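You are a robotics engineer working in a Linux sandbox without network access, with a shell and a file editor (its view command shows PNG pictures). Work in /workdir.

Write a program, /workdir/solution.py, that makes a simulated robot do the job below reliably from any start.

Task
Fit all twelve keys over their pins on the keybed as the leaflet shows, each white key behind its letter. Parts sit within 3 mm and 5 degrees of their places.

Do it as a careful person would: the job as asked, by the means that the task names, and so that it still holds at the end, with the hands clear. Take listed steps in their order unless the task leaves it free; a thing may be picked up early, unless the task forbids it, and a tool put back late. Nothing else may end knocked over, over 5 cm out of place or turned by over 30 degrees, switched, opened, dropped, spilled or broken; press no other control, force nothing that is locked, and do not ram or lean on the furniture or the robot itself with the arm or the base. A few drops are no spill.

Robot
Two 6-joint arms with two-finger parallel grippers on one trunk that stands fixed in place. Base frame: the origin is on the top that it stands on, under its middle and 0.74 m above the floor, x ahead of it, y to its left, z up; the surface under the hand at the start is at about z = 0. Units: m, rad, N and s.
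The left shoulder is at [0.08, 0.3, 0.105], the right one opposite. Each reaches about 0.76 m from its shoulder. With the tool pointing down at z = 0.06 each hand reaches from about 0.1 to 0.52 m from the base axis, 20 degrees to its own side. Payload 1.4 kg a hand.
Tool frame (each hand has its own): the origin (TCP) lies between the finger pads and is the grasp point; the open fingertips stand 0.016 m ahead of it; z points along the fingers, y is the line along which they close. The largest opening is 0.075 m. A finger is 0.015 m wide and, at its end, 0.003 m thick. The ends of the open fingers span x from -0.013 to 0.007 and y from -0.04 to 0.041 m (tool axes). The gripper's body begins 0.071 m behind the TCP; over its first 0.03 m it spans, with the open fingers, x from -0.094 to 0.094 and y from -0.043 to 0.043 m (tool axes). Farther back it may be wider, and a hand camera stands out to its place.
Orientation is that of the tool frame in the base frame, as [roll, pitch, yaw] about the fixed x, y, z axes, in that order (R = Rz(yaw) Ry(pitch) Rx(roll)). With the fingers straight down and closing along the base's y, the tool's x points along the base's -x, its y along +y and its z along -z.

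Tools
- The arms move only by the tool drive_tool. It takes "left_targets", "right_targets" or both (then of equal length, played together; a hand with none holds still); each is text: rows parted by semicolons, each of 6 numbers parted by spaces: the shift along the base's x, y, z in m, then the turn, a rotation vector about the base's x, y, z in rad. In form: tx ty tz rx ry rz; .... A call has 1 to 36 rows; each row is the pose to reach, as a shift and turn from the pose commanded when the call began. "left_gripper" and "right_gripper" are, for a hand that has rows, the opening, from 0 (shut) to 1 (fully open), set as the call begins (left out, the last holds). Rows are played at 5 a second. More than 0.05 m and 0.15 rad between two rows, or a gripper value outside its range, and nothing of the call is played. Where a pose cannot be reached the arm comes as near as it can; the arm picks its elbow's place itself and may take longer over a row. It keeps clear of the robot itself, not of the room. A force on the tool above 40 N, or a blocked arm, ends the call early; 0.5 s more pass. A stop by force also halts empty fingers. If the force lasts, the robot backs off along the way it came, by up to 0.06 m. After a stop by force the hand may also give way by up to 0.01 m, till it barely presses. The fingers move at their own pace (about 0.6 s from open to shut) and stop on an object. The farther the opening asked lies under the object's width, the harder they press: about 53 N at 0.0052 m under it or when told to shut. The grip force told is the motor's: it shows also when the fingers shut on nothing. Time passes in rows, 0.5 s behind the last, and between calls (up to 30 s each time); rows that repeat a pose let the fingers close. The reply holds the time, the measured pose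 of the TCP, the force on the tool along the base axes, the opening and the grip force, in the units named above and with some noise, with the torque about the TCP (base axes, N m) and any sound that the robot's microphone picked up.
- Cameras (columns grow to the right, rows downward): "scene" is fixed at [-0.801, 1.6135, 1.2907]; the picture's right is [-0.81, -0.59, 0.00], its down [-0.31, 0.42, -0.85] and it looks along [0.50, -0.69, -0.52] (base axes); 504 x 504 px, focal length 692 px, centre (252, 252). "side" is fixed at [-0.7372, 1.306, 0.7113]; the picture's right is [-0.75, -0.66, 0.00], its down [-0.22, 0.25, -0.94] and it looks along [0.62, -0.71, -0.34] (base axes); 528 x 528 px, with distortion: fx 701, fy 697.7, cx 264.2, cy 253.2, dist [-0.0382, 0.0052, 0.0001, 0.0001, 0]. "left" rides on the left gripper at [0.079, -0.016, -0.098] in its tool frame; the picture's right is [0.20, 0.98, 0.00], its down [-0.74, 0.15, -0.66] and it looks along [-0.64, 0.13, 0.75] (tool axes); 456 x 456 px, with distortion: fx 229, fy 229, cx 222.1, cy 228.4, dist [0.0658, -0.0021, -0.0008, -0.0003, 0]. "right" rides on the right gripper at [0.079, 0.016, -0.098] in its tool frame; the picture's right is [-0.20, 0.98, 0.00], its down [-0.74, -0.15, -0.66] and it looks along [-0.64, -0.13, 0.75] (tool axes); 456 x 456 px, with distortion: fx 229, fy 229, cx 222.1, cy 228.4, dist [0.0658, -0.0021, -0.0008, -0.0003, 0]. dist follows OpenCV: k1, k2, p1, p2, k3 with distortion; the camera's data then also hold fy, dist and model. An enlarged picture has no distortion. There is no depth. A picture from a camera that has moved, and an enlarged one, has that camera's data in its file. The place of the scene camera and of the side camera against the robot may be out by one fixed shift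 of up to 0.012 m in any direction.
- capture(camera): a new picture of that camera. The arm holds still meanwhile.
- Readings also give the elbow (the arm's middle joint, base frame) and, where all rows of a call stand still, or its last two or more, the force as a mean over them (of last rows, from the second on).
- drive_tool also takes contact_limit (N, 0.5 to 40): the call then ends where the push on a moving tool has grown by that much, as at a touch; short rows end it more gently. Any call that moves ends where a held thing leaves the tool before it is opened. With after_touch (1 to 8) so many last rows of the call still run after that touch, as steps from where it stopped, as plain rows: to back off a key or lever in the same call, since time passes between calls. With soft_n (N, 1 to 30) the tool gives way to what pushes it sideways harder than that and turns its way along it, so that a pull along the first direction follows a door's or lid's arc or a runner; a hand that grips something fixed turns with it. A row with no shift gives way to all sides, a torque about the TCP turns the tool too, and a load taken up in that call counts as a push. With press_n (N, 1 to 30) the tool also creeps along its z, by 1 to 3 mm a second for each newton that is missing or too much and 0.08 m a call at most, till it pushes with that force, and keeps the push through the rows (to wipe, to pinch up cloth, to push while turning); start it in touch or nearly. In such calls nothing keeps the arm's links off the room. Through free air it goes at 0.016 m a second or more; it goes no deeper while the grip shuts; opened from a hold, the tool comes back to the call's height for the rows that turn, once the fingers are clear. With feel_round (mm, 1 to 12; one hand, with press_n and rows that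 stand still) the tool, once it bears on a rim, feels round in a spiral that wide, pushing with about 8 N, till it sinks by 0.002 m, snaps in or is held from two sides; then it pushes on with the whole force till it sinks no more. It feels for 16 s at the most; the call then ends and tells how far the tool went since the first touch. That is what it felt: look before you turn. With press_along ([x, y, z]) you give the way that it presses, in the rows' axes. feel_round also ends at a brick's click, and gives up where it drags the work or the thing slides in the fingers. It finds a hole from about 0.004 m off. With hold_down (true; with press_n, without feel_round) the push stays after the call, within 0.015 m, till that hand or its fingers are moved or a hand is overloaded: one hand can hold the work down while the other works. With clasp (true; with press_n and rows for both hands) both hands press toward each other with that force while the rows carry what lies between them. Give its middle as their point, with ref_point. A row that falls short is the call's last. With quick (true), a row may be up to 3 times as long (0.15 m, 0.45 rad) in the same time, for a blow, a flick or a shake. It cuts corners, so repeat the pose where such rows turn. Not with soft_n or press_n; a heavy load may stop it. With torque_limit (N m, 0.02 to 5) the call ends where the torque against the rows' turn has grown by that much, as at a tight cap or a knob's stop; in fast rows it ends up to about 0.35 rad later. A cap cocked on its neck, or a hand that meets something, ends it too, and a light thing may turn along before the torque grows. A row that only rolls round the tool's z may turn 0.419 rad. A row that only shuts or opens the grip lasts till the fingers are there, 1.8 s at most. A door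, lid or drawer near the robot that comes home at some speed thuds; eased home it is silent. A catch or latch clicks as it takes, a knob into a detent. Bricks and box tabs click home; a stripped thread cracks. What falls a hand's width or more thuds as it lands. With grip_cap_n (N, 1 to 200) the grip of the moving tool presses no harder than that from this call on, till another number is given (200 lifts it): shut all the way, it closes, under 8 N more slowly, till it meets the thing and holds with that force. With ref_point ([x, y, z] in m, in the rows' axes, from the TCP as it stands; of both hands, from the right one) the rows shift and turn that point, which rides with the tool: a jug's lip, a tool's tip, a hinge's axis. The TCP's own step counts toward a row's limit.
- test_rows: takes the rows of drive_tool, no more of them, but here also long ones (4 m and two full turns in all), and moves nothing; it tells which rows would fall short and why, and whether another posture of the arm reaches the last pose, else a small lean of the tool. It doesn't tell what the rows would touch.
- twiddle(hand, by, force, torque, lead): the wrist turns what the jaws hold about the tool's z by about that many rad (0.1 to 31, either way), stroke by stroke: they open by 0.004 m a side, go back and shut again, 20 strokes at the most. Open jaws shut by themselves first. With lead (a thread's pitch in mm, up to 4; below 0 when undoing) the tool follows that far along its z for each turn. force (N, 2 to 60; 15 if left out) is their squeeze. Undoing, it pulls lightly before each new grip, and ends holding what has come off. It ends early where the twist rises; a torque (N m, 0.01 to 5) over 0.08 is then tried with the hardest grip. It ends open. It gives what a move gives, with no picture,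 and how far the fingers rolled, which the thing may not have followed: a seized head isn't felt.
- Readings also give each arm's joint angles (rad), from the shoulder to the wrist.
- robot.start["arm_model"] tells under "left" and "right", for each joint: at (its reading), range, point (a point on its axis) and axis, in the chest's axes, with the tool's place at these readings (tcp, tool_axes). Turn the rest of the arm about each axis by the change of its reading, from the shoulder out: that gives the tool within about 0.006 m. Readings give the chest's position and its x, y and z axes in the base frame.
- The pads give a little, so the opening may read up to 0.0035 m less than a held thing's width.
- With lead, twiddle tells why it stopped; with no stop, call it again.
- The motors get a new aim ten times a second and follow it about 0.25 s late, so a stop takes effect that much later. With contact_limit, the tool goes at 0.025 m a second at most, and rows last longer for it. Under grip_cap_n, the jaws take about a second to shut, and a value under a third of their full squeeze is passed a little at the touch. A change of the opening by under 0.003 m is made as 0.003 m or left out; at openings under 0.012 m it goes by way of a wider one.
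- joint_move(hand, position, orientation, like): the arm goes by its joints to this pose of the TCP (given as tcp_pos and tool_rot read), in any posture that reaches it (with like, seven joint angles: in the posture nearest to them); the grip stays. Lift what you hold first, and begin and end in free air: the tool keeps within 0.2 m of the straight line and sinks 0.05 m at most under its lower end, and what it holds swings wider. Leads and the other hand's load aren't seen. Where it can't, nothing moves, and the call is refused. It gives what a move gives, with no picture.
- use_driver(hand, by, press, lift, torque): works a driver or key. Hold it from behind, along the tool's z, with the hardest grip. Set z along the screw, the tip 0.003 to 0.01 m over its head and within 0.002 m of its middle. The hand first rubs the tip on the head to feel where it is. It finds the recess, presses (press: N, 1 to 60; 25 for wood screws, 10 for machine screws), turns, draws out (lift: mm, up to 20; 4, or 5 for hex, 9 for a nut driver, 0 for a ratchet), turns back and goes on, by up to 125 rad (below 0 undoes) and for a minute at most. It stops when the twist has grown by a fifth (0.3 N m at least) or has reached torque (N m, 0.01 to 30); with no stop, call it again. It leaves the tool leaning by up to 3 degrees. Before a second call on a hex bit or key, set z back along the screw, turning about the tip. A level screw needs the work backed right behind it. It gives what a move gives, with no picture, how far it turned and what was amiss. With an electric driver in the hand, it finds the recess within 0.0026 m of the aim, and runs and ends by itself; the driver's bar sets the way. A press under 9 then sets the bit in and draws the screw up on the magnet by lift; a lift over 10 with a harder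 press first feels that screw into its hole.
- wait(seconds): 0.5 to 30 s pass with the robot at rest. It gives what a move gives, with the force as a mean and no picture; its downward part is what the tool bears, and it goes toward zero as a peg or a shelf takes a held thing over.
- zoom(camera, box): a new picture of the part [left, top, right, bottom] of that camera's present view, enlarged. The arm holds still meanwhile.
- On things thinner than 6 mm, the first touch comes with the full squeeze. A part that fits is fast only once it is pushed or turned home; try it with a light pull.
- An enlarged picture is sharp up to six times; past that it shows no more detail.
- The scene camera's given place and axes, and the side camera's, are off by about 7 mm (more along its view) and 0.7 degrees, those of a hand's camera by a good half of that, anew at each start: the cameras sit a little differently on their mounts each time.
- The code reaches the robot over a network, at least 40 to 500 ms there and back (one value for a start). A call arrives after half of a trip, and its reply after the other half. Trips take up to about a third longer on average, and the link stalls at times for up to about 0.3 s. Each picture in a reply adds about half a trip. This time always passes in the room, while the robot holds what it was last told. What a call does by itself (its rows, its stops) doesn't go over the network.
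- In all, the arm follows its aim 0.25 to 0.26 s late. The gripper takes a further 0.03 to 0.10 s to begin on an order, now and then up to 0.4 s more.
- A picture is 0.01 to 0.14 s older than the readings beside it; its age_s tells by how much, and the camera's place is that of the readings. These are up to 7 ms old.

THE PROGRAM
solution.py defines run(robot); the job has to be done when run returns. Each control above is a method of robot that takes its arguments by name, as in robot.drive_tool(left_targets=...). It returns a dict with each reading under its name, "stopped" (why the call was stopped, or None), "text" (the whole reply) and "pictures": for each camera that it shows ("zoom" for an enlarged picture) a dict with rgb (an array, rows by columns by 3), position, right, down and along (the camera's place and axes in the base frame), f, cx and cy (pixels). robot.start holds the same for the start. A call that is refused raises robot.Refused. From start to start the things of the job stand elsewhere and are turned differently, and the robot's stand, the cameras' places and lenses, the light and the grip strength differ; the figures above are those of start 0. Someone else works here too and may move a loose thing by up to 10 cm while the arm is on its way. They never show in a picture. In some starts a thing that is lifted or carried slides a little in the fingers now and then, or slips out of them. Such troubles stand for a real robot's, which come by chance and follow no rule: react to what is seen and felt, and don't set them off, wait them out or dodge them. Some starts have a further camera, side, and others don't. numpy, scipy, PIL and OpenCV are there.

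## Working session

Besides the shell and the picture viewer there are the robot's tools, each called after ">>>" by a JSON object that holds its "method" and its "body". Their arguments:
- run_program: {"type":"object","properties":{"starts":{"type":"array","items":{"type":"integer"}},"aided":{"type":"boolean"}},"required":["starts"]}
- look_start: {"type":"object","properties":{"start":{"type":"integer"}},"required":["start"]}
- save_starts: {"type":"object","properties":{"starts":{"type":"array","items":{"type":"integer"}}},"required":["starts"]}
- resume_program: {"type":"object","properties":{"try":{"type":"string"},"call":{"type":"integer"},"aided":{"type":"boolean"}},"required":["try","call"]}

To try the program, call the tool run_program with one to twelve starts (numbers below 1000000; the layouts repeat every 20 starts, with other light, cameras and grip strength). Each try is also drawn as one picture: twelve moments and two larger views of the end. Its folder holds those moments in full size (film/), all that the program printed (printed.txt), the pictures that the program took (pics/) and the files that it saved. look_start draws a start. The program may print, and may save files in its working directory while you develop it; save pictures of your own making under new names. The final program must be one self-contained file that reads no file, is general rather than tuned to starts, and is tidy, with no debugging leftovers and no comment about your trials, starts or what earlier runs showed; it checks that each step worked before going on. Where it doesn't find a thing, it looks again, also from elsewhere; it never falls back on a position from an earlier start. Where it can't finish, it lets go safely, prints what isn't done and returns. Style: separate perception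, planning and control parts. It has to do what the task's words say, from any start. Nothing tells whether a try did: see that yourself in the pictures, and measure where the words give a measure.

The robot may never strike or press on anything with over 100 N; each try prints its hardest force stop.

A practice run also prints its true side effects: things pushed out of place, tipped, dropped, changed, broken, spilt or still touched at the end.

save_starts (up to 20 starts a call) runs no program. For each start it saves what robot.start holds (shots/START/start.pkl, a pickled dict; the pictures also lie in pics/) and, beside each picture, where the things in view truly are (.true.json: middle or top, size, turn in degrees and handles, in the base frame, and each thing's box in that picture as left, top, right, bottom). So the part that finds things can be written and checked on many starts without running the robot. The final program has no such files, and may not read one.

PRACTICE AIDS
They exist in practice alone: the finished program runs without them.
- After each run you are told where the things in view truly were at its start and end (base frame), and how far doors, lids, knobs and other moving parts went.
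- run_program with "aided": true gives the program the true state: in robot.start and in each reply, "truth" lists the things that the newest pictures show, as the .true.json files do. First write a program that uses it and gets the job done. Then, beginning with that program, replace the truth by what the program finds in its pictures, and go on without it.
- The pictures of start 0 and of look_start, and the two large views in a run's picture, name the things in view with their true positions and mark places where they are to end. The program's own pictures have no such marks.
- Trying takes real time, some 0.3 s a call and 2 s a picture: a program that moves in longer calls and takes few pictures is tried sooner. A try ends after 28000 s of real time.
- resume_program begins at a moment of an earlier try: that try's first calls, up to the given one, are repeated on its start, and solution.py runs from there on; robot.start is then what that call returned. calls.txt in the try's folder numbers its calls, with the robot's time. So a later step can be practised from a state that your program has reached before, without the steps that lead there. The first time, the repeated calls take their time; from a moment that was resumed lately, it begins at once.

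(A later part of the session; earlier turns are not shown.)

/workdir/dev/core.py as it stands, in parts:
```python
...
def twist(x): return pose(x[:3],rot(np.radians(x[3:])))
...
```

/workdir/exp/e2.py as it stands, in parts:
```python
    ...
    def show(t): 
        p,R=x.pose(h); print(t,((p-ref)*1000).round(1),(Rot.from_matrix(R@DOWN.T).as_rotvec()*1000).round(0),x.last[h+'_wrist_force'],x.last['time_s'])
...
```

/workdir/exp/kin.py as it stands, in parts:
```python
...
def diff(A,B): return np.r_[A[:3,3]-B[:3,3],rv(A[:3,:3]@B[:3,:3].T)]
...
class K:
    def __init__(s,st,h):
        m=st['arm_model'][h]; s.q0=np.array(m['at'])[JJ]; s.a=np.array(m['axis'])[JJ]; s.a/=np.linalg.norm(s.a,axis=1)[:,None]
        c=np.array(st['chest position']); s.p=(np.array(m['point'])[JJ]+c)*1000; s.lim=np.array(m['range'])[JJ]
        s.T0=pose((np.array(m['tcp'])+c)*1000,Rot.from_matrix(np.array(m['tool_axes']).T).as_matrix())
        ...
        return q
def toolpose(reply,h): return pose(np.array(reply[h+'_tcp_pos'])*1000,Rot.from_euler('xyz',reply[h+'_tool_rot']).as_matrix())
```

View /workdir/pics/m.png

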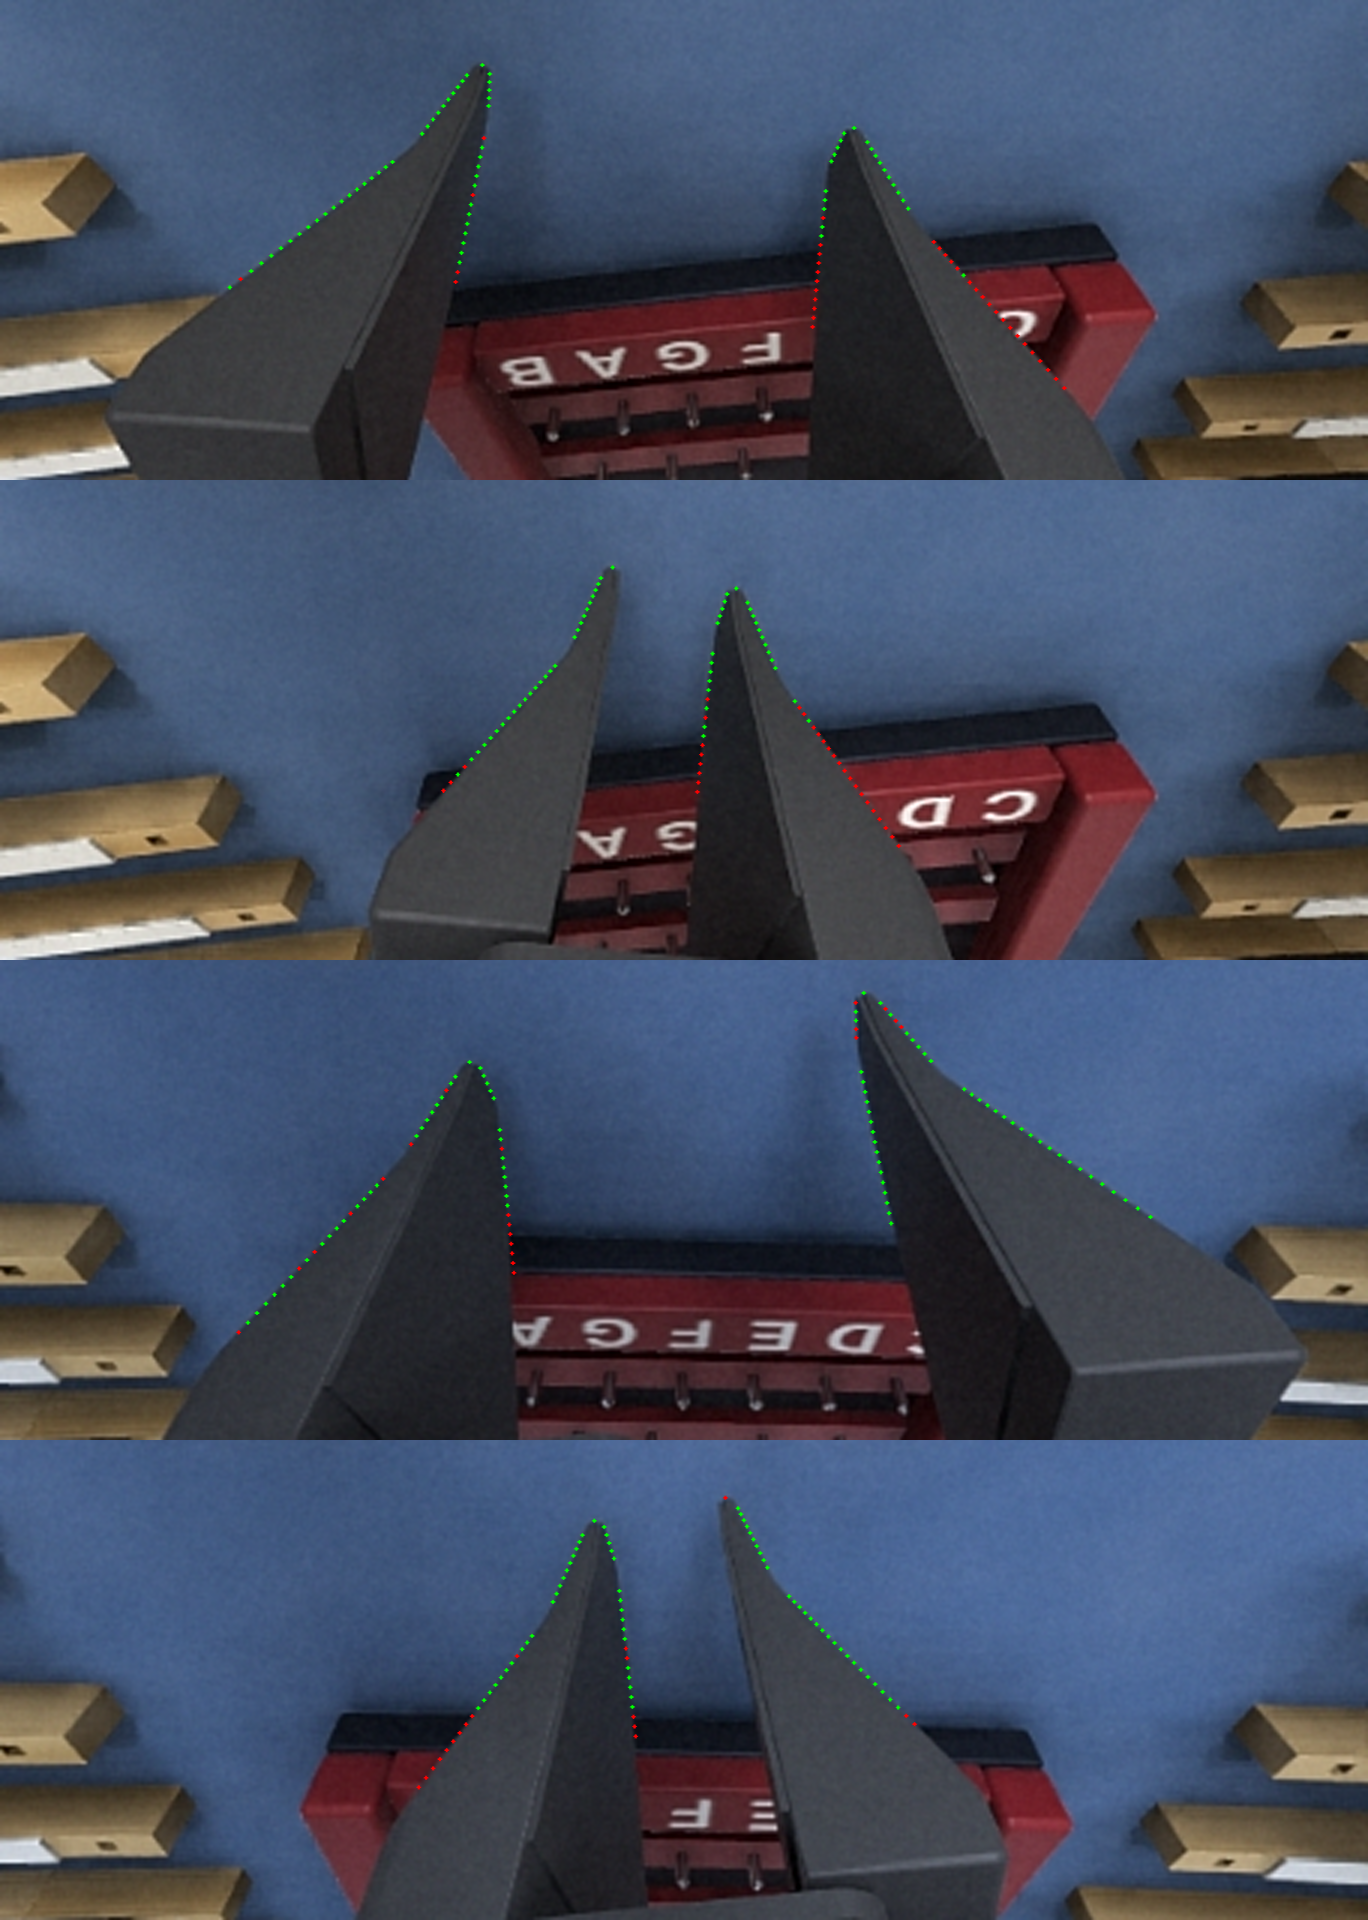

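```bash
cd /workdir; cat > src/a_base.py <<'E'
"""Fit the twelve keys of a piano kit over the pins of its keybed.

The hand cameras find the keybed and the keys by matching box models to the edges in their pictures. Every
such match also corrects the arm's own idea of where it is. A key is taken from above, aligned over its pins by
sight, lowered, let go and looked at again. A key that the placing hand can't reach is first laid down for it by
the other hand.

Lengths are in mm and angles in rad. Poses are 4 x 4 matrices. The world frame has the base's axes and its z = 0
on top of the kit board. A twist is a shift followed by a rotation vector.
"""
from dataclasses import dataclass, field
from itertools import product

import cv2
import numpy as np
from scipy.spatial.transform import Rotation

# ======================================================================================================================
# Geometry
# ======================================================================================================================

DEG = np.pi / 180


def pose(shift=(0, 0, 0), turn=(0, 0, 0)):
    """The pose with this origin and this rotation, given as a vector or a matrix."""
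    turn = np.array(turn, float)
    result = np.eye(4)
    result[:3, :3] = turn if turn.ndim == 2 else cv2.Rodrigues(turn)[0]
    result[:3, 3] = shift
    return result


def flat(x, y, yaw, z=0.0):
    return pose((x, y, z), (0, 0, yaw))


def inverse(frame):
    return pose(-frame[:3, :3].T @ frame[:3, 3], frame[:3, :3].T)


def apply(frame, points):
    return np.asarray(points, float) @ frame[:3, :3].T + frame[:3, 3]


def from_twist(twist):
    return pose(twist[:3], twist[3:])


def to_twist(frame):
    return np.r_[frame[:3, 3], Rotation.from_matrix(frame[:3, :3]).as_rotvec()]


def difference(goal, start):
    """The shift and the turn from one pose to another, both along the outer frame's axes."""
    return to_twist(pose(goal[:3, 3] - start[:3, 3], goal[:3, :3] @ start[:3, :3].T))


def moved(frame, step):
    return pose(frame[:3, 3] + step[:3], from_twist(step)[:3, :3] @ frame[:3, :3])


def raised(frame, height):
    return pose((0, 0, height)) @ frame


def between(start, goal, share):
    return moved(start, share * difference(goal, start))


def heading(frame):
    return np.arctan2(frame[1, 0], frame[0, 0])


def adjoint(frame):
    """The matrix that takes a twist in this frame's axes to the outer frame's."""
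    turn = frame[:3, :3]
    return np.block([[turn, np.cross(frame[:3, 3], turn.T).T], [np.zeros((3, 3)), turn]])


def unit(vectors):
    return vectors / np.maximum(np.linalg.norm(vectors, axis=-1, keepdims=True), 1e-9)


def spread(shift, degrees):
    """The covariance of a twist whose parts are uncertain by so many mm and degrees."""
    return np.diag(np.r_[np.ones(3) * shift, np.ones(3) * degrees * DEG] ** 2)


def grid(low, high, spacing):
    """The middles of the cells, about this wide, that fill a box."""
    counts = [max(1, round((b - a) / spacing)) for a, b in zip(low, high)]
    axes = [a + (b - a) * (np.arange(n) + 0.5) / n for a, b, n in zip(low, high, counts)]
    return np.stack(np.meshgrid(*axes, indexing="ij"), -1).reshape(-1, len(axes))


def enter_boxes(low, high, origins, directions):
    """For each ray and box, how far along the ray it enters the box; infinite where it misses."""
    rate = 1 / np.where(np.abs(directions) < 1e-9, 1e-9, directions)[:, None]
    first, second = (low - origins[:, None]) * rate, (high - origins[:, None]) * rate
    near, far = np.minimum(first, second).max(2), np.maximum(first, second).min(2)
    return np.where((near < far) & (near > 0), near, np.inf)


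# ======================================================================================================================
# The kit and the gripper
# ======================================================================================================================

BOARD, FELT, SLATE, IVORY, WOOD, EBONY, UNSEEN, OTHER = range(8)
COLOURS = np.array([(65, 98, 150), (130, 38, 48), (32, 36, 48), (215, 215, 215), (165, 130, 80), (28, 30, 38)], float)
BOARD_THICKNESS = 12.0


class Shape:
    """Painted boxes, each as (x range, y range, z range, paint, edge radius), and points along their edges."""

    def __init__(self, boxes):
        ranges = np.array([box[:3] for box in boxes], float)
        self.low, self.high = ranges[:, :, 0], ranges[:, :, 1]
        self.paint = np.array([box[3] for box in boxes])
        self.bounds = self.low.min(0), self.high.max(0)
        self.size = self.bounds[1] - self.bounds[0]
        self.centre = np.mean(self.bounds, 0)
        self.corners = np.array([corner for box in ranges for corner in product(*box)])
        edges = []
        for index, (low, high, box) in enumerate(zip(self.low, self.high, boxes)):
            for axis, signs in product(range(3), product((-1, 1), repeat=2)):
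                outward = np.insert(np.array(signs, float), axis, 0)
                length = high[axis] - low[axis]
                count = round(length / np.clip(length / 8, 2.0, 4.0))
                for share in (np.arange(count) + 0.5) / max(count, 1):
                    point = np.where(outward > 0, high, low)
                    point[axis] = low[axis] + share * length
                    edges.append((point, np.eye(3)[axis], outward, box[4], index))
        self.edge, self.tangent, self.outward, self.radius, self.edge_box = map(np.array, zip(*edges))

    def cast(self, origins, directions):
        """How far along each ray the shape is met, and at which box."""
        distance, box = np.full(len(directions), np.inf), np.zeros(len(directions), int)
        near = np.isfinite(enter_boxes(*self.bounds, origins, directions)[:, 0])
        entries = enter_boxes(self.low, self.high, origins[near], directions[near])
        distance[near], box[near] = entries.min(1), entries.argmin(1)
        return distance, box


# A key's frame: the origin is under the middle of its front end, x points to its rear and z up.
TAIL_OFFSETS = {"C": 5.05, "D": 0.0, "E": -5.05, "F": 5.05, "G": 1.7, "A": -1.7, "B": -5.05}
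BLACK = "black"
LETTER_AREA = (4.0, -9.5), (28.0, 9.5)


def white_key(offset):
    head, tail = (-11.2, 11.2), (offset - 6.15, offset + 6.15)
    return Shape([((0, 46.7), head, (18, 20), IVORY, 0.3), ((46.7, 134.8), tail, (18, 20), IVORY, 0.3),
                  ((0, 0.8), head, (0, 18), IVORY, 0), ((0.8, 46.7), head, (0, 18), WOOD, 0),
                  ((46.7, 165), tail, (0, 18), WOOD, 0)])


KEY_SHAPES = {letter: white_key(offset) for letter, offset in TAIL_OFFSETS.items()}
KEY_SHAPES[BLACK] = Shape([((0.5, 85.8), (-5.25, 5.25), (18, 31.7), EBONY, 1.0),
                           ((0, 116), (-5.7, 5.7), (0, 18), WOOD, 0)])

# The keybed's frame: the origin is under its middle, x points away from the lettered slip and z up.
KEYBED_SHAPE = Shape([((-100.8, 100.8), (-104, 104), (0, 14), SLATE, 1.0),
                      ((-101, 101), (84.25, 104), (14, 33.5), FELT, 2.8),
                      ((-101, 101), (-104, -84.25), (14, 33.5), FELT, 2.8),
                      ((-101.1, -79.1), (-84.25, 84.25), (14, 25.8), FELT, 0.5),
                      ((91.05, 101.4), (-84.25, 84.25), (14, 31.9), FELT, 2.5),
                      ((-64.2, -46.1), (-84.25, 84.25), (14, 20), FELT, 0.2),
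                      ((-21.2, -2.9), (-84.25, 84.25), (14, 20), FELT, 0.2),
                      ((64.1, 82.3), (-84.25, 84.25), (14, 20), FELT, 0.2)])
PIN_LENGTH = 11.0


@dataclass(eq=False)
class Seat:
    name: str
    kind: str
    pose: np.ndarray


# In the leaflet's order: the white keys from C to B, then the black ones.
SEATS = [Seat(letter, letter, pose((-76.9, (3 - place) * 23.5, 20))) for place, letter in enumerate("CDEFGAB")]
SEATS += [Seat(letter + " sharp", BLACK, pose((-27.8, side, 20)))
          for letter, side in zip("CDFGA", (61.2, 32.8, -8.4, -35.25, -62.1))]

# The outline of the finger on the tool's +y side when shut, from its knuckle round the tip to its far edge.
FINGER = np.array([(5.6, 22.9, -47.9), (5.55, 7.7, -11.6), (5.4, 2.8, 16.1), (5.6, 0.1, 16.1), (-5.85, -0.1, 15.0),
                   (-53.3, 1.75, -31.7)])
FINGERTIP = 16.0
FULL_OPENING = 75.0
POINTING_DOWN = pose(turn=np.diag([-1.0, 1.0, -1.0]))


E
cat > src/b_see.py <<'E'
# ======================================================================================================================
# Perception
# ======================================================================================================================

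# How far a body may be from where it is believed to be, in its own axes.
FIXED = spread(0.01, 0.002)
ON_BOARD = spread((15, 15, 0.05), (0.03, 0.03, 6))
ON_PINS = spread((0.4, 0.3, 0.3), (0.4, 0.15, 0.15))
IN_FINGERS = spread((4, 0.3, 3), (0.4, 4, 0.25))
ANYWHERE = spread(10, 10)


@dataclass(eq=False)
class Body:
    """The keybed or a key. The pose of a held key is the one in the frame of its hand's camera."""
    kind: str
    shape: Shape
    pose: np.ndarray
    slack: np.ndarray
    seat: Seat = None
    held: bool = False

    @property
    def centre(self):
        return apply(self.pose, self.shape.centre)


def cast(shapes, poses, origins, directions):
    """For each ray: how far along it something is met, which of the shapes that is (-1: none), and its box."""
    origins = np.broadcast_to(origins, directions.shape)
    distance, which, box = np.full(len(directions), np.inf), np.full(len(directions), -1), np.zeros(len(directions), int)
    for index, (shape, frame) in enumerate(zip(shapes, poses)):
        reach, part = shape.cast(apply(inverse(frame), origins), directions @ frame[:3, :3])
        nearer = reach < distance
        distance[nearer], which[nearer], box[nearer] = reach[nearer], index, part[nearer]
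    return distance, which, box


def finger_outlines(opening):
    return [(FINGER + (0, opening / 2, 0)) * (1, side, 1) for side in (1, -1)]


class Picture:
    """A picture from a hand camera. Points are given in the camera's frame."""

    def __init__(self, shot):
        self.rgb = np.asarray(shot["rgb"], np.float32)
        self.focal = np.array([shot["f"], shot.get("fy", shot["f"])])
        self.middle = np.array([shot["cx"], shot["cy"]]) - 0.5
        self.distortion = shot.get("dist", np.zeros(5))
        self.hidden = np.zeros(self.rgb.shape[:2], bool)

    def project(self, points):
        k1, k2, p1, p2, k3 = self.distortion
        depth = np.maximum(points[..., 2], 1e-3)
        x, y = np.clip(points[..., 0] / depth, -9, 9), np.clip(points[..., 1] / depth, -9, 9)
        r = np.minimum(x * x + y * y, 4)
        gain = 1 + r * (k1 + r * (k2 + r * k3))
        bent = [x * gain + 2 * p1 * x * y + p2 * (r + 2 * x * x), y * gain + p1 * (r + 2 * y * y) + 2 * p2 * x * y]
        return np.stack(bent, -1) * self.focal + self.middle

    def sample(self, pixels):
        pixels = pixels.astype(np.float32)
        return cv2.remap(self.rgb, pixels[..., 0], pixels[..., 1], cv2.INTER_CUBIC, borderMode=cv2.BORDER_REPLICATE)

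    def lookup(self, image, points, outside):
        """The values of an image of this picture's size at these points."""
        column, row = np.moveaxis(np.rint(self.project(points)).astype(int), -1, 0)
        rows, columns = self.hidden.shape
        inside = (points[..., 2] > 10) & (column > 3) & (row > 3) & (column < columns - 4) & (row < rows - 4)
        return np.where(inside, image[row.clip(0, rows - 1), column.clip(0, columns - 1)], outside)

    def shows(self, points):
        return ~self.lookup(self.hidden, points, True)

    def hide_gripper(self, mount, opening):
        """Leave out of all later use what the fingers and the gripper's body cover."""
        mask = np.zeros(self.hidden.shape, np.uint8)
        parts = [[(x, y, -55) for x in (9, -70) for y in (-75, 0, 75)] + [(40, -40, -90), (40, 40, -90)]]
        for outline in finger_outlines(opening):
            base = [outline[0] * (1, 1.06, 1.25), outline[0] * (1, 1.06, 1), outline[3] - (0, 0, 75)]
            parts += [outline[1:], np.vstack([outline[[0, 1, 5]], base])]
        for part in parts:
            pixels = self.project(apply(inverse(mount), part))
            cv2.fillConvexPoly(mask, cv2.convexHull(np.rint(pixels).astype(np.int32)), 1)
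        self.hidden = cv2.dilate(mask, cv2.getStructuringElement(cv2.MORPH_ELLIPSE, (7, 7))) > 0

    def paints(self):
        """The paint that each pixel seems to show. Slate counts as ebony."""
        smooth = cv2.GaussianBlur(self.rgb, (0, 0), 0.7)
        red, _, blue = np.moveaxis(smooth, -1, 0)
        board = (blue > 1.4 * red) & (blue > 60) & ~self.hidden
        gain = np.median(blue[board]) / COLOURS[BOARD, 2] if board.sum() > 2000 else 1.0
        red, green, blue = np.moveaxis(smooth / gain, -1, 0)
        tests = {UNSEEN: self.hidden,
                 FELT: (red > 1.7 * green) & (red > 1.3 * blue) & (red > 40),
                 WOOD: (red > 1.2 * blue) & (red > green) & (red > 55),
                 IVORY: (red > 125) & (red > 0.78 * blue),
                 EBONY: (blue < 62) | ((blue < 90) & (blue < 1.45 * red)),
                 BOARD: blue > 1.3 * red}
        return np.select(list(tests.values()), list(tests), OTHER)

    def find_edges(self, points, tangents, outward, contrasts, reach):
        """Search across each expected edge, this many pixels either way, for a step of colour as in contrasts."""
        pixels = self.project(points)
        along = unit(self.project(points + 0.1 * tangents) - pixels)
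        across = along[:, ::-1] * (1, -1)
        across *= np.sign(((self.project(points + 0.1 * outward) - pixels) * across).sum(1))[:, None]
        steps = np.arange(-reach - 4, reach + 4.1, 0.5)
        line = pixels[:, None] + steps[:, None] * across[:, None]
        profile = sum(self.sample(line + side * along[:, None]) for side in (-1.2, 0, 1.2)) / 3
        taps = np.arange(-3, 3.1, 0.5)
        kernel = taps * np.exp(-taps ** 2 / 2)
        signal = (profile * unit(contrasts)[:, None]).sum(2)
        slope = cv2.filter2D(signal, -1, kernel[None] / kernel[taps > 0].sum(), borderType=cv2.BORDER_REPLICATE)
        before, peak, after = slope[:, 7:-9], slope[:, 8:-8], slope[:, 9:-7]
        strength = np.linalg.norm(contrasts, axis=1)[:, None]
        is_peak = (peak >= before) & (peak > after) & (peak > np.maximum(0.1 * strength, 5))
        merit = is_peak * np.minimum(peak, 0.5 * strength) * np.exp(-0.5 * (steps[8:-8] / reach) ** 2)
        best = np.arange(len(points)), merit.argmax(1)
        bend = np.minimum(before[best] - 2 * peak[best] + after[best], -1e-6)
        offset = steps[8:-8][best[1]] + 0.25 * (before[best] - after[best]) / bend
        return Edges(self, pixels + offset[:, None] * across, across, is_peak[best])


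@dataclass
class Edges:
    """Where a picture shows the edges that were searched for."""
    picture: Picture
    pixels: np.ndarray
    across: np.ndarray
    found: np.ndarray

    def misses(self, points):
        miss = ((self.picture.project(points) - self.pixels) * self.across).sum(1)
        return np.where(self.found, miss, 1e3)

    def equations(self, points, tolerance):
        """The points' misses in pixels and their slopes against a twist in the camera's frame, weighted robustly."""
        miss = self.misses(points)
        slope = np.stack([(self.misses(points + 0.05 * axis) - miss) / 0.05 for axis in np.eye(3)], 1)
        weight = self.found / (1 + (miss / tolerance) ** 2) / max(1.0, tolerance)
        return weight * miss, weight[:, None] * np.c_[slope, np.cross(points, slope)]


def find_mount(views, mount):
    """The camera's pose on the tool, from the fingers' outline in (picture, opening) views, and how well it fits."""
    nominal, counts = mount, (16, 10, 2, 5, 12)
    information = np.linalg.inv(spread(4, 0.25))
    outlines = []
    for picture, opening in views:
        rows = [(start + share * (end - start), unit(end - start), side)
                for outline, side in zip(finger_outlines(opening), (1, -1))
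                for start, end, count in zip(outline, outline[1:], counts)
                for share in np.linspace(0.15, 0.6 if end[0] < -20 else 0.85, count)]
        outlines.append((picture, *map(np.array, zip(*rows))))
    for reach in (20, 14, 10, 7, 5, 3, 2, 2):
        searches = []
        for picture, points, tangents, sides in outlines:
            points, tangents = apply(inverse(mount), points), tangents @ mount[:3, :3]
            outward = unit(np.cross(points, tangents)) * sides[:, None]
            contrasts = np.tile((-25.0, 5.0, 40.0), (len(points), 1))
            searches.append(picture.find_edges(points, tangents, outward, contrasts, reach))
        for _ in range(3):
            parts = [edges.equations(apply(inverse(mount), outline[1]), max(0.5, reach / 2))
                     for edges, outline in zip(searches, outlines)]
            miss, slope = map(np.concatenate, zip(*parts))
            pull = slope.T @ miss - information @ to_twist(inverse(nominal) @ mount)
            mount = mount @ from_twist(np.linalg.solve(slope.T @ slope + information, pull))
    hits = [np.abs(edges.misses(apply(inverse(mount), outline[1]))) < 0.8 for edges, outline in zip(searches, outlines)]
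    return mount, np.mean(np.any(hits, axis=0))


@dataclass
class Match:
    """What a picture says about the camera's pose and the bodies in view."""
    camera: np.ndarray
    covariance: np.ndarray
    poses: dict
    support: dict = field(default_factory=dict)  # the share of a body's expected edges that are there
    evidence: dict = field(default_factory=dict)  # how many edge points were expected

    def confirms(self, body):
        return self.evidence.get(body, 0) >= 25 and self.support[body] >= 0.6

    def denies(self, body):
        return self.evidence.get(body, 0) >= 40 and self.support[body] < 0.4


def expected_edges(picture, shapes, poses):
    """For shapes at these poses in the camera's frame: the edge points that should show, with their colour steps."""
    parts = []
    for index, (shape, frame) in enumerate(zip(shapes, poses)):
        sight = shape.edge - inverse(frame)[:3, 3]
        outward = unit(np.cross(sight, shape.tangent))
        outward *= np.sign((outward * shape.outward).sum(1))[:, None]
        rounded = shape.edge + (outward - shape.outward) * shape.radius[:, None]
        keep = (sight * shape.outward < 0).any(1) & picture.shows(apply(frame, shape.edge))
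        turn = frame[:3, :3].T
        parts.append((np.full(keep.sum(), index), rounded[keep], apply(frame, shape.edge[keep]),
                      shape.tangent[keep] @ turn, outward[keep] @ turn, shape.edge_box[keep]))
    owner, local, points, tangents, outward, box = map(np.concatenate, zip(*parts))
    pixel = outward * points[:, 2:] / picture.focal[0]
    rays = np.concatenate([points + step * pixel for step in (-2.5, -0.1, 0.1, 2.5)])
    distance, which, part = (values.reshape(4, -1) for values in cast(shapes, poses, np.zeros(3), rays))
    paints = np.full(which.shape, BOARD)
    for index, shape in enumerate(shapes):
        paints[which == index] = shape.paint[part[which == index]]
    steps = np.diff(COLOURS[paints], axis=0)
    # The step that is searched for is made blind to the steps that lie close beside it.
    beside = steps[[0, 2]].transpose(1, 0, 2)
    overlap = np.linalg.solve(beside @ beside.transpose(0, 2, 1) + 100 * np.eye(2), beside @ steps[1][..., None])
    contrasts = steps[1] - (overlap * beside).sum(1)
    keep = (which[1] == owner) & (part[1] == box) & (distance[2] > 0.99) & (np.linalg.norm(contrasts, axis=1) > 45)
    return owner[keep], local[keep], tangents[keep], outward[keep], contrasts[keep]


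def match(picture, camera, covariance, bodies, reach, start=None):
    """Move the camera and the bodies, each within its uncertainty, till the models' edges lie on the picture's."""
    priors = [camera] + [body.pose for body in bodies]
    frames = [camera if start is None else start] + priors[1:]
    information = np.zeros((6 * len(frames),) * 2)
    for index, block in enumerate([covariance] + [body.slack for body in bodies]):
        information[6 * index:6 * index + 6, 6 * index:6 * index + 6] = np.linalg.inv(block)

    def in_camera():
        return [frame if body.held else inverse(frames[0]) @ frame for body, frame in zip(bodies, frames[1:])]

    def placed(owner, local):
        poses = np.array(in_camera())[owner]
        return (poses[:, :3, :3] @ local[..., None])[..., 0] + poses[:, :3, 3]

    normal = information
    for width in [width for width in (26, 19, 13, 8, 5, 3) if width <= reach] + [2]:
        owner, local, tangents, outward, contrasts = expected_edges(picture, [b.shape for b in bodies], in_camera())
        if not len(owner):
            return Match(camera, covariance, dict(zip(bodies, priors[1:])))
        edges = picture.find_edges(placed(owner, local), tangents, outward, contrasts, width)
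        for tolerance in (width, width / 1.5, width / 2.5, width / 3):
            miss, slope = edges.equations(placed(owner, local), tolerance)
            slopes = np.zeros((len(miss), len(information)))
            for index, (body, frame) in enumerate(zip(bodies, in_camera())):
                own = owner == index
                slopes[own, :6] = 0 if body.held else -slope[own]
                slopes[own, 6 * index + 6:6 * index + 12] = slope[own] @ adjoint(frame)
            drift = np.concatenate([to_twist(inverse(prior) @ frame) for prior, frame in zip(priors, frames)])
            normal = slopes.T @ slopes + information
            step = -np.linalg.solve(normal, slopes.T @ miss + information @ drift)
            frames = [frame @ from_twist(twist) for frame, twist in zip(frames, step.reshape(-1, 6))]
    result = Match(frames[0], np.linalg.inv(normal)[:6, :6], dict(zip(bodies, frames[1:])))
    hit = np.abs(edges.misses(placed(owner, local))) < 1.2
    for index, (body, frame) in enumerate(zip(bodies, in_camera())):
        lengthwise = np.abs(tangents @ frame[:3, 0]) > 0.5
        groups = [hit[(owner == index) & (lengthwise == kind)] for kind in (True, False)]
        result.support[body] = min((group.sum() + 1.5) / (len(group) + 2) for group in groups)
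        result.evidence[body] = sum(map(len, groups))
    return result


def candidates(picture, camera, shape, rest=np.eye(4), least=0.55):
    """Poses on the board, each with a score, at which the shape's colours from above are in the picture."""
    cell, span = 2.0, 420.0
    corners = apply(rest, shape.corners)
    middle = (corners.min(0) + corners.max(0)) / 2 * (1, 1, 0)
    spacing = max(3.0, min(shape.size[:2]) / 16)
    spots = grid(corners.min(0)[:2] - 2 * spacing, corners.max(0)[:2] + 2 * spacing, spacing)
    above, down = np.c_[spots, np.full(len(spots), 100.0)], np.tile((0.0, 0.0, -1.0), (len(spots), 1))
    distance, which, box = cast([shape], [rest], above, down)
    inside = which == 0
    paint = np.where(shape.paint[box] == SLATE, EBONY, shape.paint[box])
    gaps = np.linalg.norm(spots[:, None] - spots[inside], axis=2)
    nearest = np.nonzero(inside)[0][gaps.argmin(1)]
    used = inside | (np.abs(gaps.min(1) - 2 * spacing) < spacing / 2)
    used &= np.cumsum(used) % max(1, used.sum() // 130) == 0
    spots, inside, paint = spots[used] - middle[:2], inside[used], paint[nearest][used]
    heights, level = np.unique(np.rint(100 - distance[nearest][used]), return_inverse=True)
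    groups = np.array([~inside] + [inside & (paint == kind) for kind in np.unique(paint[inside])], np.float32)
    groups = groups[groups.sum(1) > 3]

    origin = camera[:2, 3] + camera[:2, 2] * 150 - span
    cells = np.moveaxis(np.mgrid[0:2 * span:cell, 0:2 * span:cell], 0, -1) + origin
    paints = picture.paints()
    maps = np.array([picture.lookup(paints, apply(inverse(camera), np.insert(cells, 2, z, axis=2)), UNSEEN)
                     for z in heights], np.uint8)
    margin = int(np.linalg.norm(spots, axis=1).max() / cell) + 2
    stride = max(1, int(spacing / 2 / cell))
    core = np.argmin(np.linalg.norm(spots, axis=1) + 1e3 * ~inside)
    likely = cv2.dilate(np.uint8(maps[level[core]] == paint[core]), np.ones((int(spacing),) * 2, np.uint8))
    places = np.argwhere(likely[margin:-margin:stride, margin:-margin:stride]) * stride + margin
    scored = []
    for yaw in np.arange(0, 360, 4) * DEG:
        offsets = np.rint(spots @ flat(0, 0, yaw)[:2, :2].T / cell).astype(int)
        seen = maps[level, places[:, :1] + offsets[:, 0], places[:, 1:] + offsets[:, 1]]
        shares = (((seen == paint) == inside) & (seen != UNSEEN)).astype(np.float32) @ groups.T / groups.sum(1)
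        scores = (shares.min(1) + shares.mean(1)) / 2
        scored += [(scores[i], *(origin + places[i] * cell), yaw) for i in np.argsort(-scores)[:30] if scores[i] > least]
    chosen = []
    for score, x, y, yaw in sorted(scored, reverse=True):
        if all(np.hypot(x - other[1], y - other[2]) > 25 for other in chosen):
            chosen.append((score, x, y, yaw))
    return [(score, flat(x, y, yaw) @ pose(-middle) @ rest) for score, x, y, yaw in chosen]


def glyph(ink):
    """The inked part of an image at a standard size, for comparing letters."""
    rows, columns = np.nonzero(ink > 0.5)
    ink = ink[rows.min():rows.max() + 1, columns.min():columns.max() + 1]
    ink = cv2.GaussianBlur(cv2.resize(np.float32(ink), (20, 26), interpolation=cv2.INTER_AREA), (0, 0), 1.0)
    return unit(ink.ravel() - ink.mean())


GLYPHS = {letter: glyph(cv2.putText(np.zeros((120, 120), np.uint8), letter, (20, 100), cv2.FONT_HERSHEY_SIMPLEX, 3, 1, 9))
          for letter in TAIL_OFFSETS}


def read_letter(picture, frame):
    """How well each letter fits the head of a white key at this pose in the camera's frame; None if it can't be read."""
    (front, right), (rear, left) = LETTER_AREA
    spots = np.moveaxis(np.mgrid[rear:front:-0.25, left:right:-0.25], 0, -1)
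    points = apply(frame, np.insert(spots, 2, KEY_SHAPES["D"].size[2], axis=2))
    if picture.shows(points).mean() < 0.97:
        return None
    grey = picture.sample(picture.project(points)).mean(2)
    dark, light = np.percentile(grey, (4, 70))
    ink = np.clip((light - grey) / max(light - dark, 1), 0, 1)
    _, labels, stats, middles = cv2.connectedComponentsWithStats(np.uint8(ink > 0.5))
    central = np.abs(middles / ink.shape[::-1] - 0.5).max(1) < 0.3
    wanted = [label for label in np.nonzero(central & (stats[:, cv2.CC_STAT_AREA] > 60))[0] if label]
    if dark > 0.75 * light or not wanted:
        return None
    seen = glyph(ink * cv2.dilate(np.uint8(np.isin(labels, wanted)), np.ones((7, 7), np.uint8)))
    return {letter: float(seen @ sample) for letter, sample in GLYPHS.items()}


E
cat > dev/lib.py <<'E'
import pickle,sys,time,glob
src=''.join(open(f).read() for f in sorted(glob.glob('/workdir/src/[a-y]_*.py')))
open('/tmp/_all.py','w').write(src)
exec(compile(src,'/tmp/_all.py','exec'))
np.set_printoptions(precision=2,suppress=True,linewidth=220)
def toolpose(r,h): return pose(np.array(r[h+'_tcp_pos'])*1000,Rotation.from_euler('xyz',r[h+'_tool_rot']).as_matrix())
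def campose(d): return pose(np.array(d['position'])*1000,Rotation.from_matrix(np.array([d['right'],d['down'],d['along']]).T).as_matrix())
def degs(t): return t*[1,1,1,1/DEG,1/DEG,1/DEG]
def draw(pic,camera,bodies,poses=None,k=2,rows=340):
    im=cv2.resize(pic.rgb.astype(np.uint8)[:,:,::-1],None,fx=k,fy=k,interpolation=cv2.INTER_CUBIC)
    if bodies:
        P=[(poses or {}).get(b,b.pose) for b in bodies]; P=[p if b.held else inverse(camera)@p for b,p in zip(bodies,P)]
        o,l,t,w,c=expected_edges(pic,[b.shape for b in bodies],P)
        if len(o):
            pts=np.array([apply(P[i],x) for i,x in zip(o,l)]); e=pic.find_edges(pts,t,w,c,2); m=e.misses(pts)
            for q,r in zip(pic.project(pts),m): cv2.circle(im,tuple((((q+.5)*k-.5)*16).astype(int)),int(10*k),(0,255,0) if abs(r)<.5 else (0,255,255) if abs(r)<1.2 else (0,0,255),-1,cv2.LINE_AA,4)
    cs,_=cv2.findContours(cv2.resize(np.uint8(pic.hidden),None,fx=k,fy=k),cv2.RETR_LIST,cv2.CHAIN_APPROX_NONE); cv2.drawContours(im,cs,-1,(255,0,255),1)
    return im[:int(rows*k)]
def mont(ims,cols,path='/workdir/pics/m.png'):
    ims=list(ims); ims+=[ims[0]*0]*(-len(ims)%cols)
    cv2.imwrite(path,np.vstack([np.hstack(ims[i:i+cols]) for i in range(0,len(ims),cols)]))
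def label(im,t):
    im=np.ascontiguousarray(im); cv2.putText(im,t,(4,im.shape[0]-6),0,.55,(0,255,255),2); return im
E
cat > dev/t1.py <<'E'
exec(open('dev/lib.py').read())
REF={}
for s in (0,1,2,3,4,5,7,8):
    L=pickle.load(open(f'runs/007_start{s}/log.pkl','rb'))
    for h in('left','right'):
        es=[e for e in L['log'] if e['kind']=='pic' and e['tag']=='fing' and e['cam']==h]
        M=inverse(toolpose(L['start'],h))@campose(L['start']['pictures'][h])
        a,sa=find_mount([(Picture(e['pic']),e['reply'][h+'_opening']*1000) for e in es[:2]],M)
        b,sb=find_mount([(Picture(L['start']['pictures'][h]),L['start'][h+'_opening']*1000)],M)
        print(s,h,degs(difference(a,M)),round(sa,2),degs(to_twist(b@inverse(a))),round(sb,2)); REF[s,h]=a
pickle.dump(REF,open('dev/mounts.pkl','wb'))
ims=[]
pal=np.array([(200,120,40),(0,0,200),(0,0,0),(255,255,255),(0,200,255),(0,0,0),(255,0,255),(0,160,0)],np.uint8)
for s,t,h in ((0,'bed0','left'),(0,'in1','right'),(1,'bed1','right'),(2,'in0','right'),(3,'in2','left'),(4,'in3','left'),(5,'in0','right'),(7,'fw0','left'),(8,'in1','right'),(8,'fing','left')):
    L=pickle.load(open(f'runs/007_start{s}/log.pkl','rb')); e=[e for e in L['log'] if e['kind']=='pic' and e['tag']==t and e['cam']==h][0]
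    p=Picture(e['pic']); p.hide_gripper(REF[s,h],e['reply'][h+'_opening']*1000); ims+=[draw(p,None,[],k=1,rows=400),pal[p.paints()][:400]]
mont(ims,4)
E
python dev/t1.py
```

```text
0 left [ 4.97  2.22 -4.96 -0.09  0.16 -0.04] 0.79 [-0.14 -0.    0.07  0.   -0.04  0.09] 0.7
0 right [-1.58  1.1   6.05  0.33  0.03 -0.1 ] 0.91 [-0.14 -0.05  0.34 -0.1   0.01 -0.05] 0.87
1 left [-3.32 -1.3   3.98 -0.11 -0.04  0.07] 0.81 [-0.14  0.05  0.31  0.02  0.02  0.04] 0.8
1 right [-2.01  0.49 -2.82 -0.11  0.38  0.08] 0.9 [-0.12 -0.03  0.2  -0.04 -0.19  0.01] 0.7
2 left [ 5.55 -2.71 -3.2  -0.15  0.04  0.05] 0.73 [-0.22  0.05  0.35 -0.    0.04  0.04] 0.74
2 right [-2.97 -0.24 -1.17  0.04  0.19 -0.06] 0.91 [-0.18  0.02  0.2  -0.02 -0.09  0.06] 0.73
3 left [ 2.74 -2.9  -2.88  0.18  0.08  0.05] 0.84 [-0.33  0.08  0.67 -0.07 -0.03 -0.04] 0.78
3 right [-7.17 -2.14  1.71  0.06 -0.05 -0.04] 0.92 [-0.13 -0.03  0.49 -0.01  0.02 -0.04] 0.7
4 left [-4.95 -1.62  1.49 -0.12 -0.02  0.27] 0.8 [-0.35  0.03  0.72 -0.03 -0.04 -0.13] 0.77
4 right [ 2.24  2.19  5.46  0.35  0.04 -0.19] 0.93 [-0.09  0.01  0.39 -0.12  0.04  0.04] 0.72
5 left [-1.2   0.26  1.67 -0.26  0.1   0.09] 0.77 [-0.25  0.04  0.52  0.04 -0.    0.04] 0.76
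5 right [-1.75 -1.44  0.29 -0.48  0.06  0.14] 0.89 [ 0.06  0.03  0.53  0.35 -0.08 -0.09] 0.62
7 left [ 1.    2.21  2.18  0.47  0.16 -0.2 ] 0.76 [-0.17  0.18  0.72 -0.03 -0.11 -0.02] 0.73
7 right [ 5.16 -1.71 -5.94 -0.11  0.05  0.06] 0.94 [-0.01 -0.    0.3   0.03 -0.01 -0.01] 0.78
8 left [ 4.08 -2.87 -4.94  0.09  0.19 -0.06] 0.81 [-0.27  0.19  0.73 -0.05 -0.03  0.08] 0.76
8 right [-4.35  1.45  3.35 -0.17  0.1   0.02] 0.93 [-0.1  -0.05  0.66  0.12 -0.09 -0.1 ] 0.74
```

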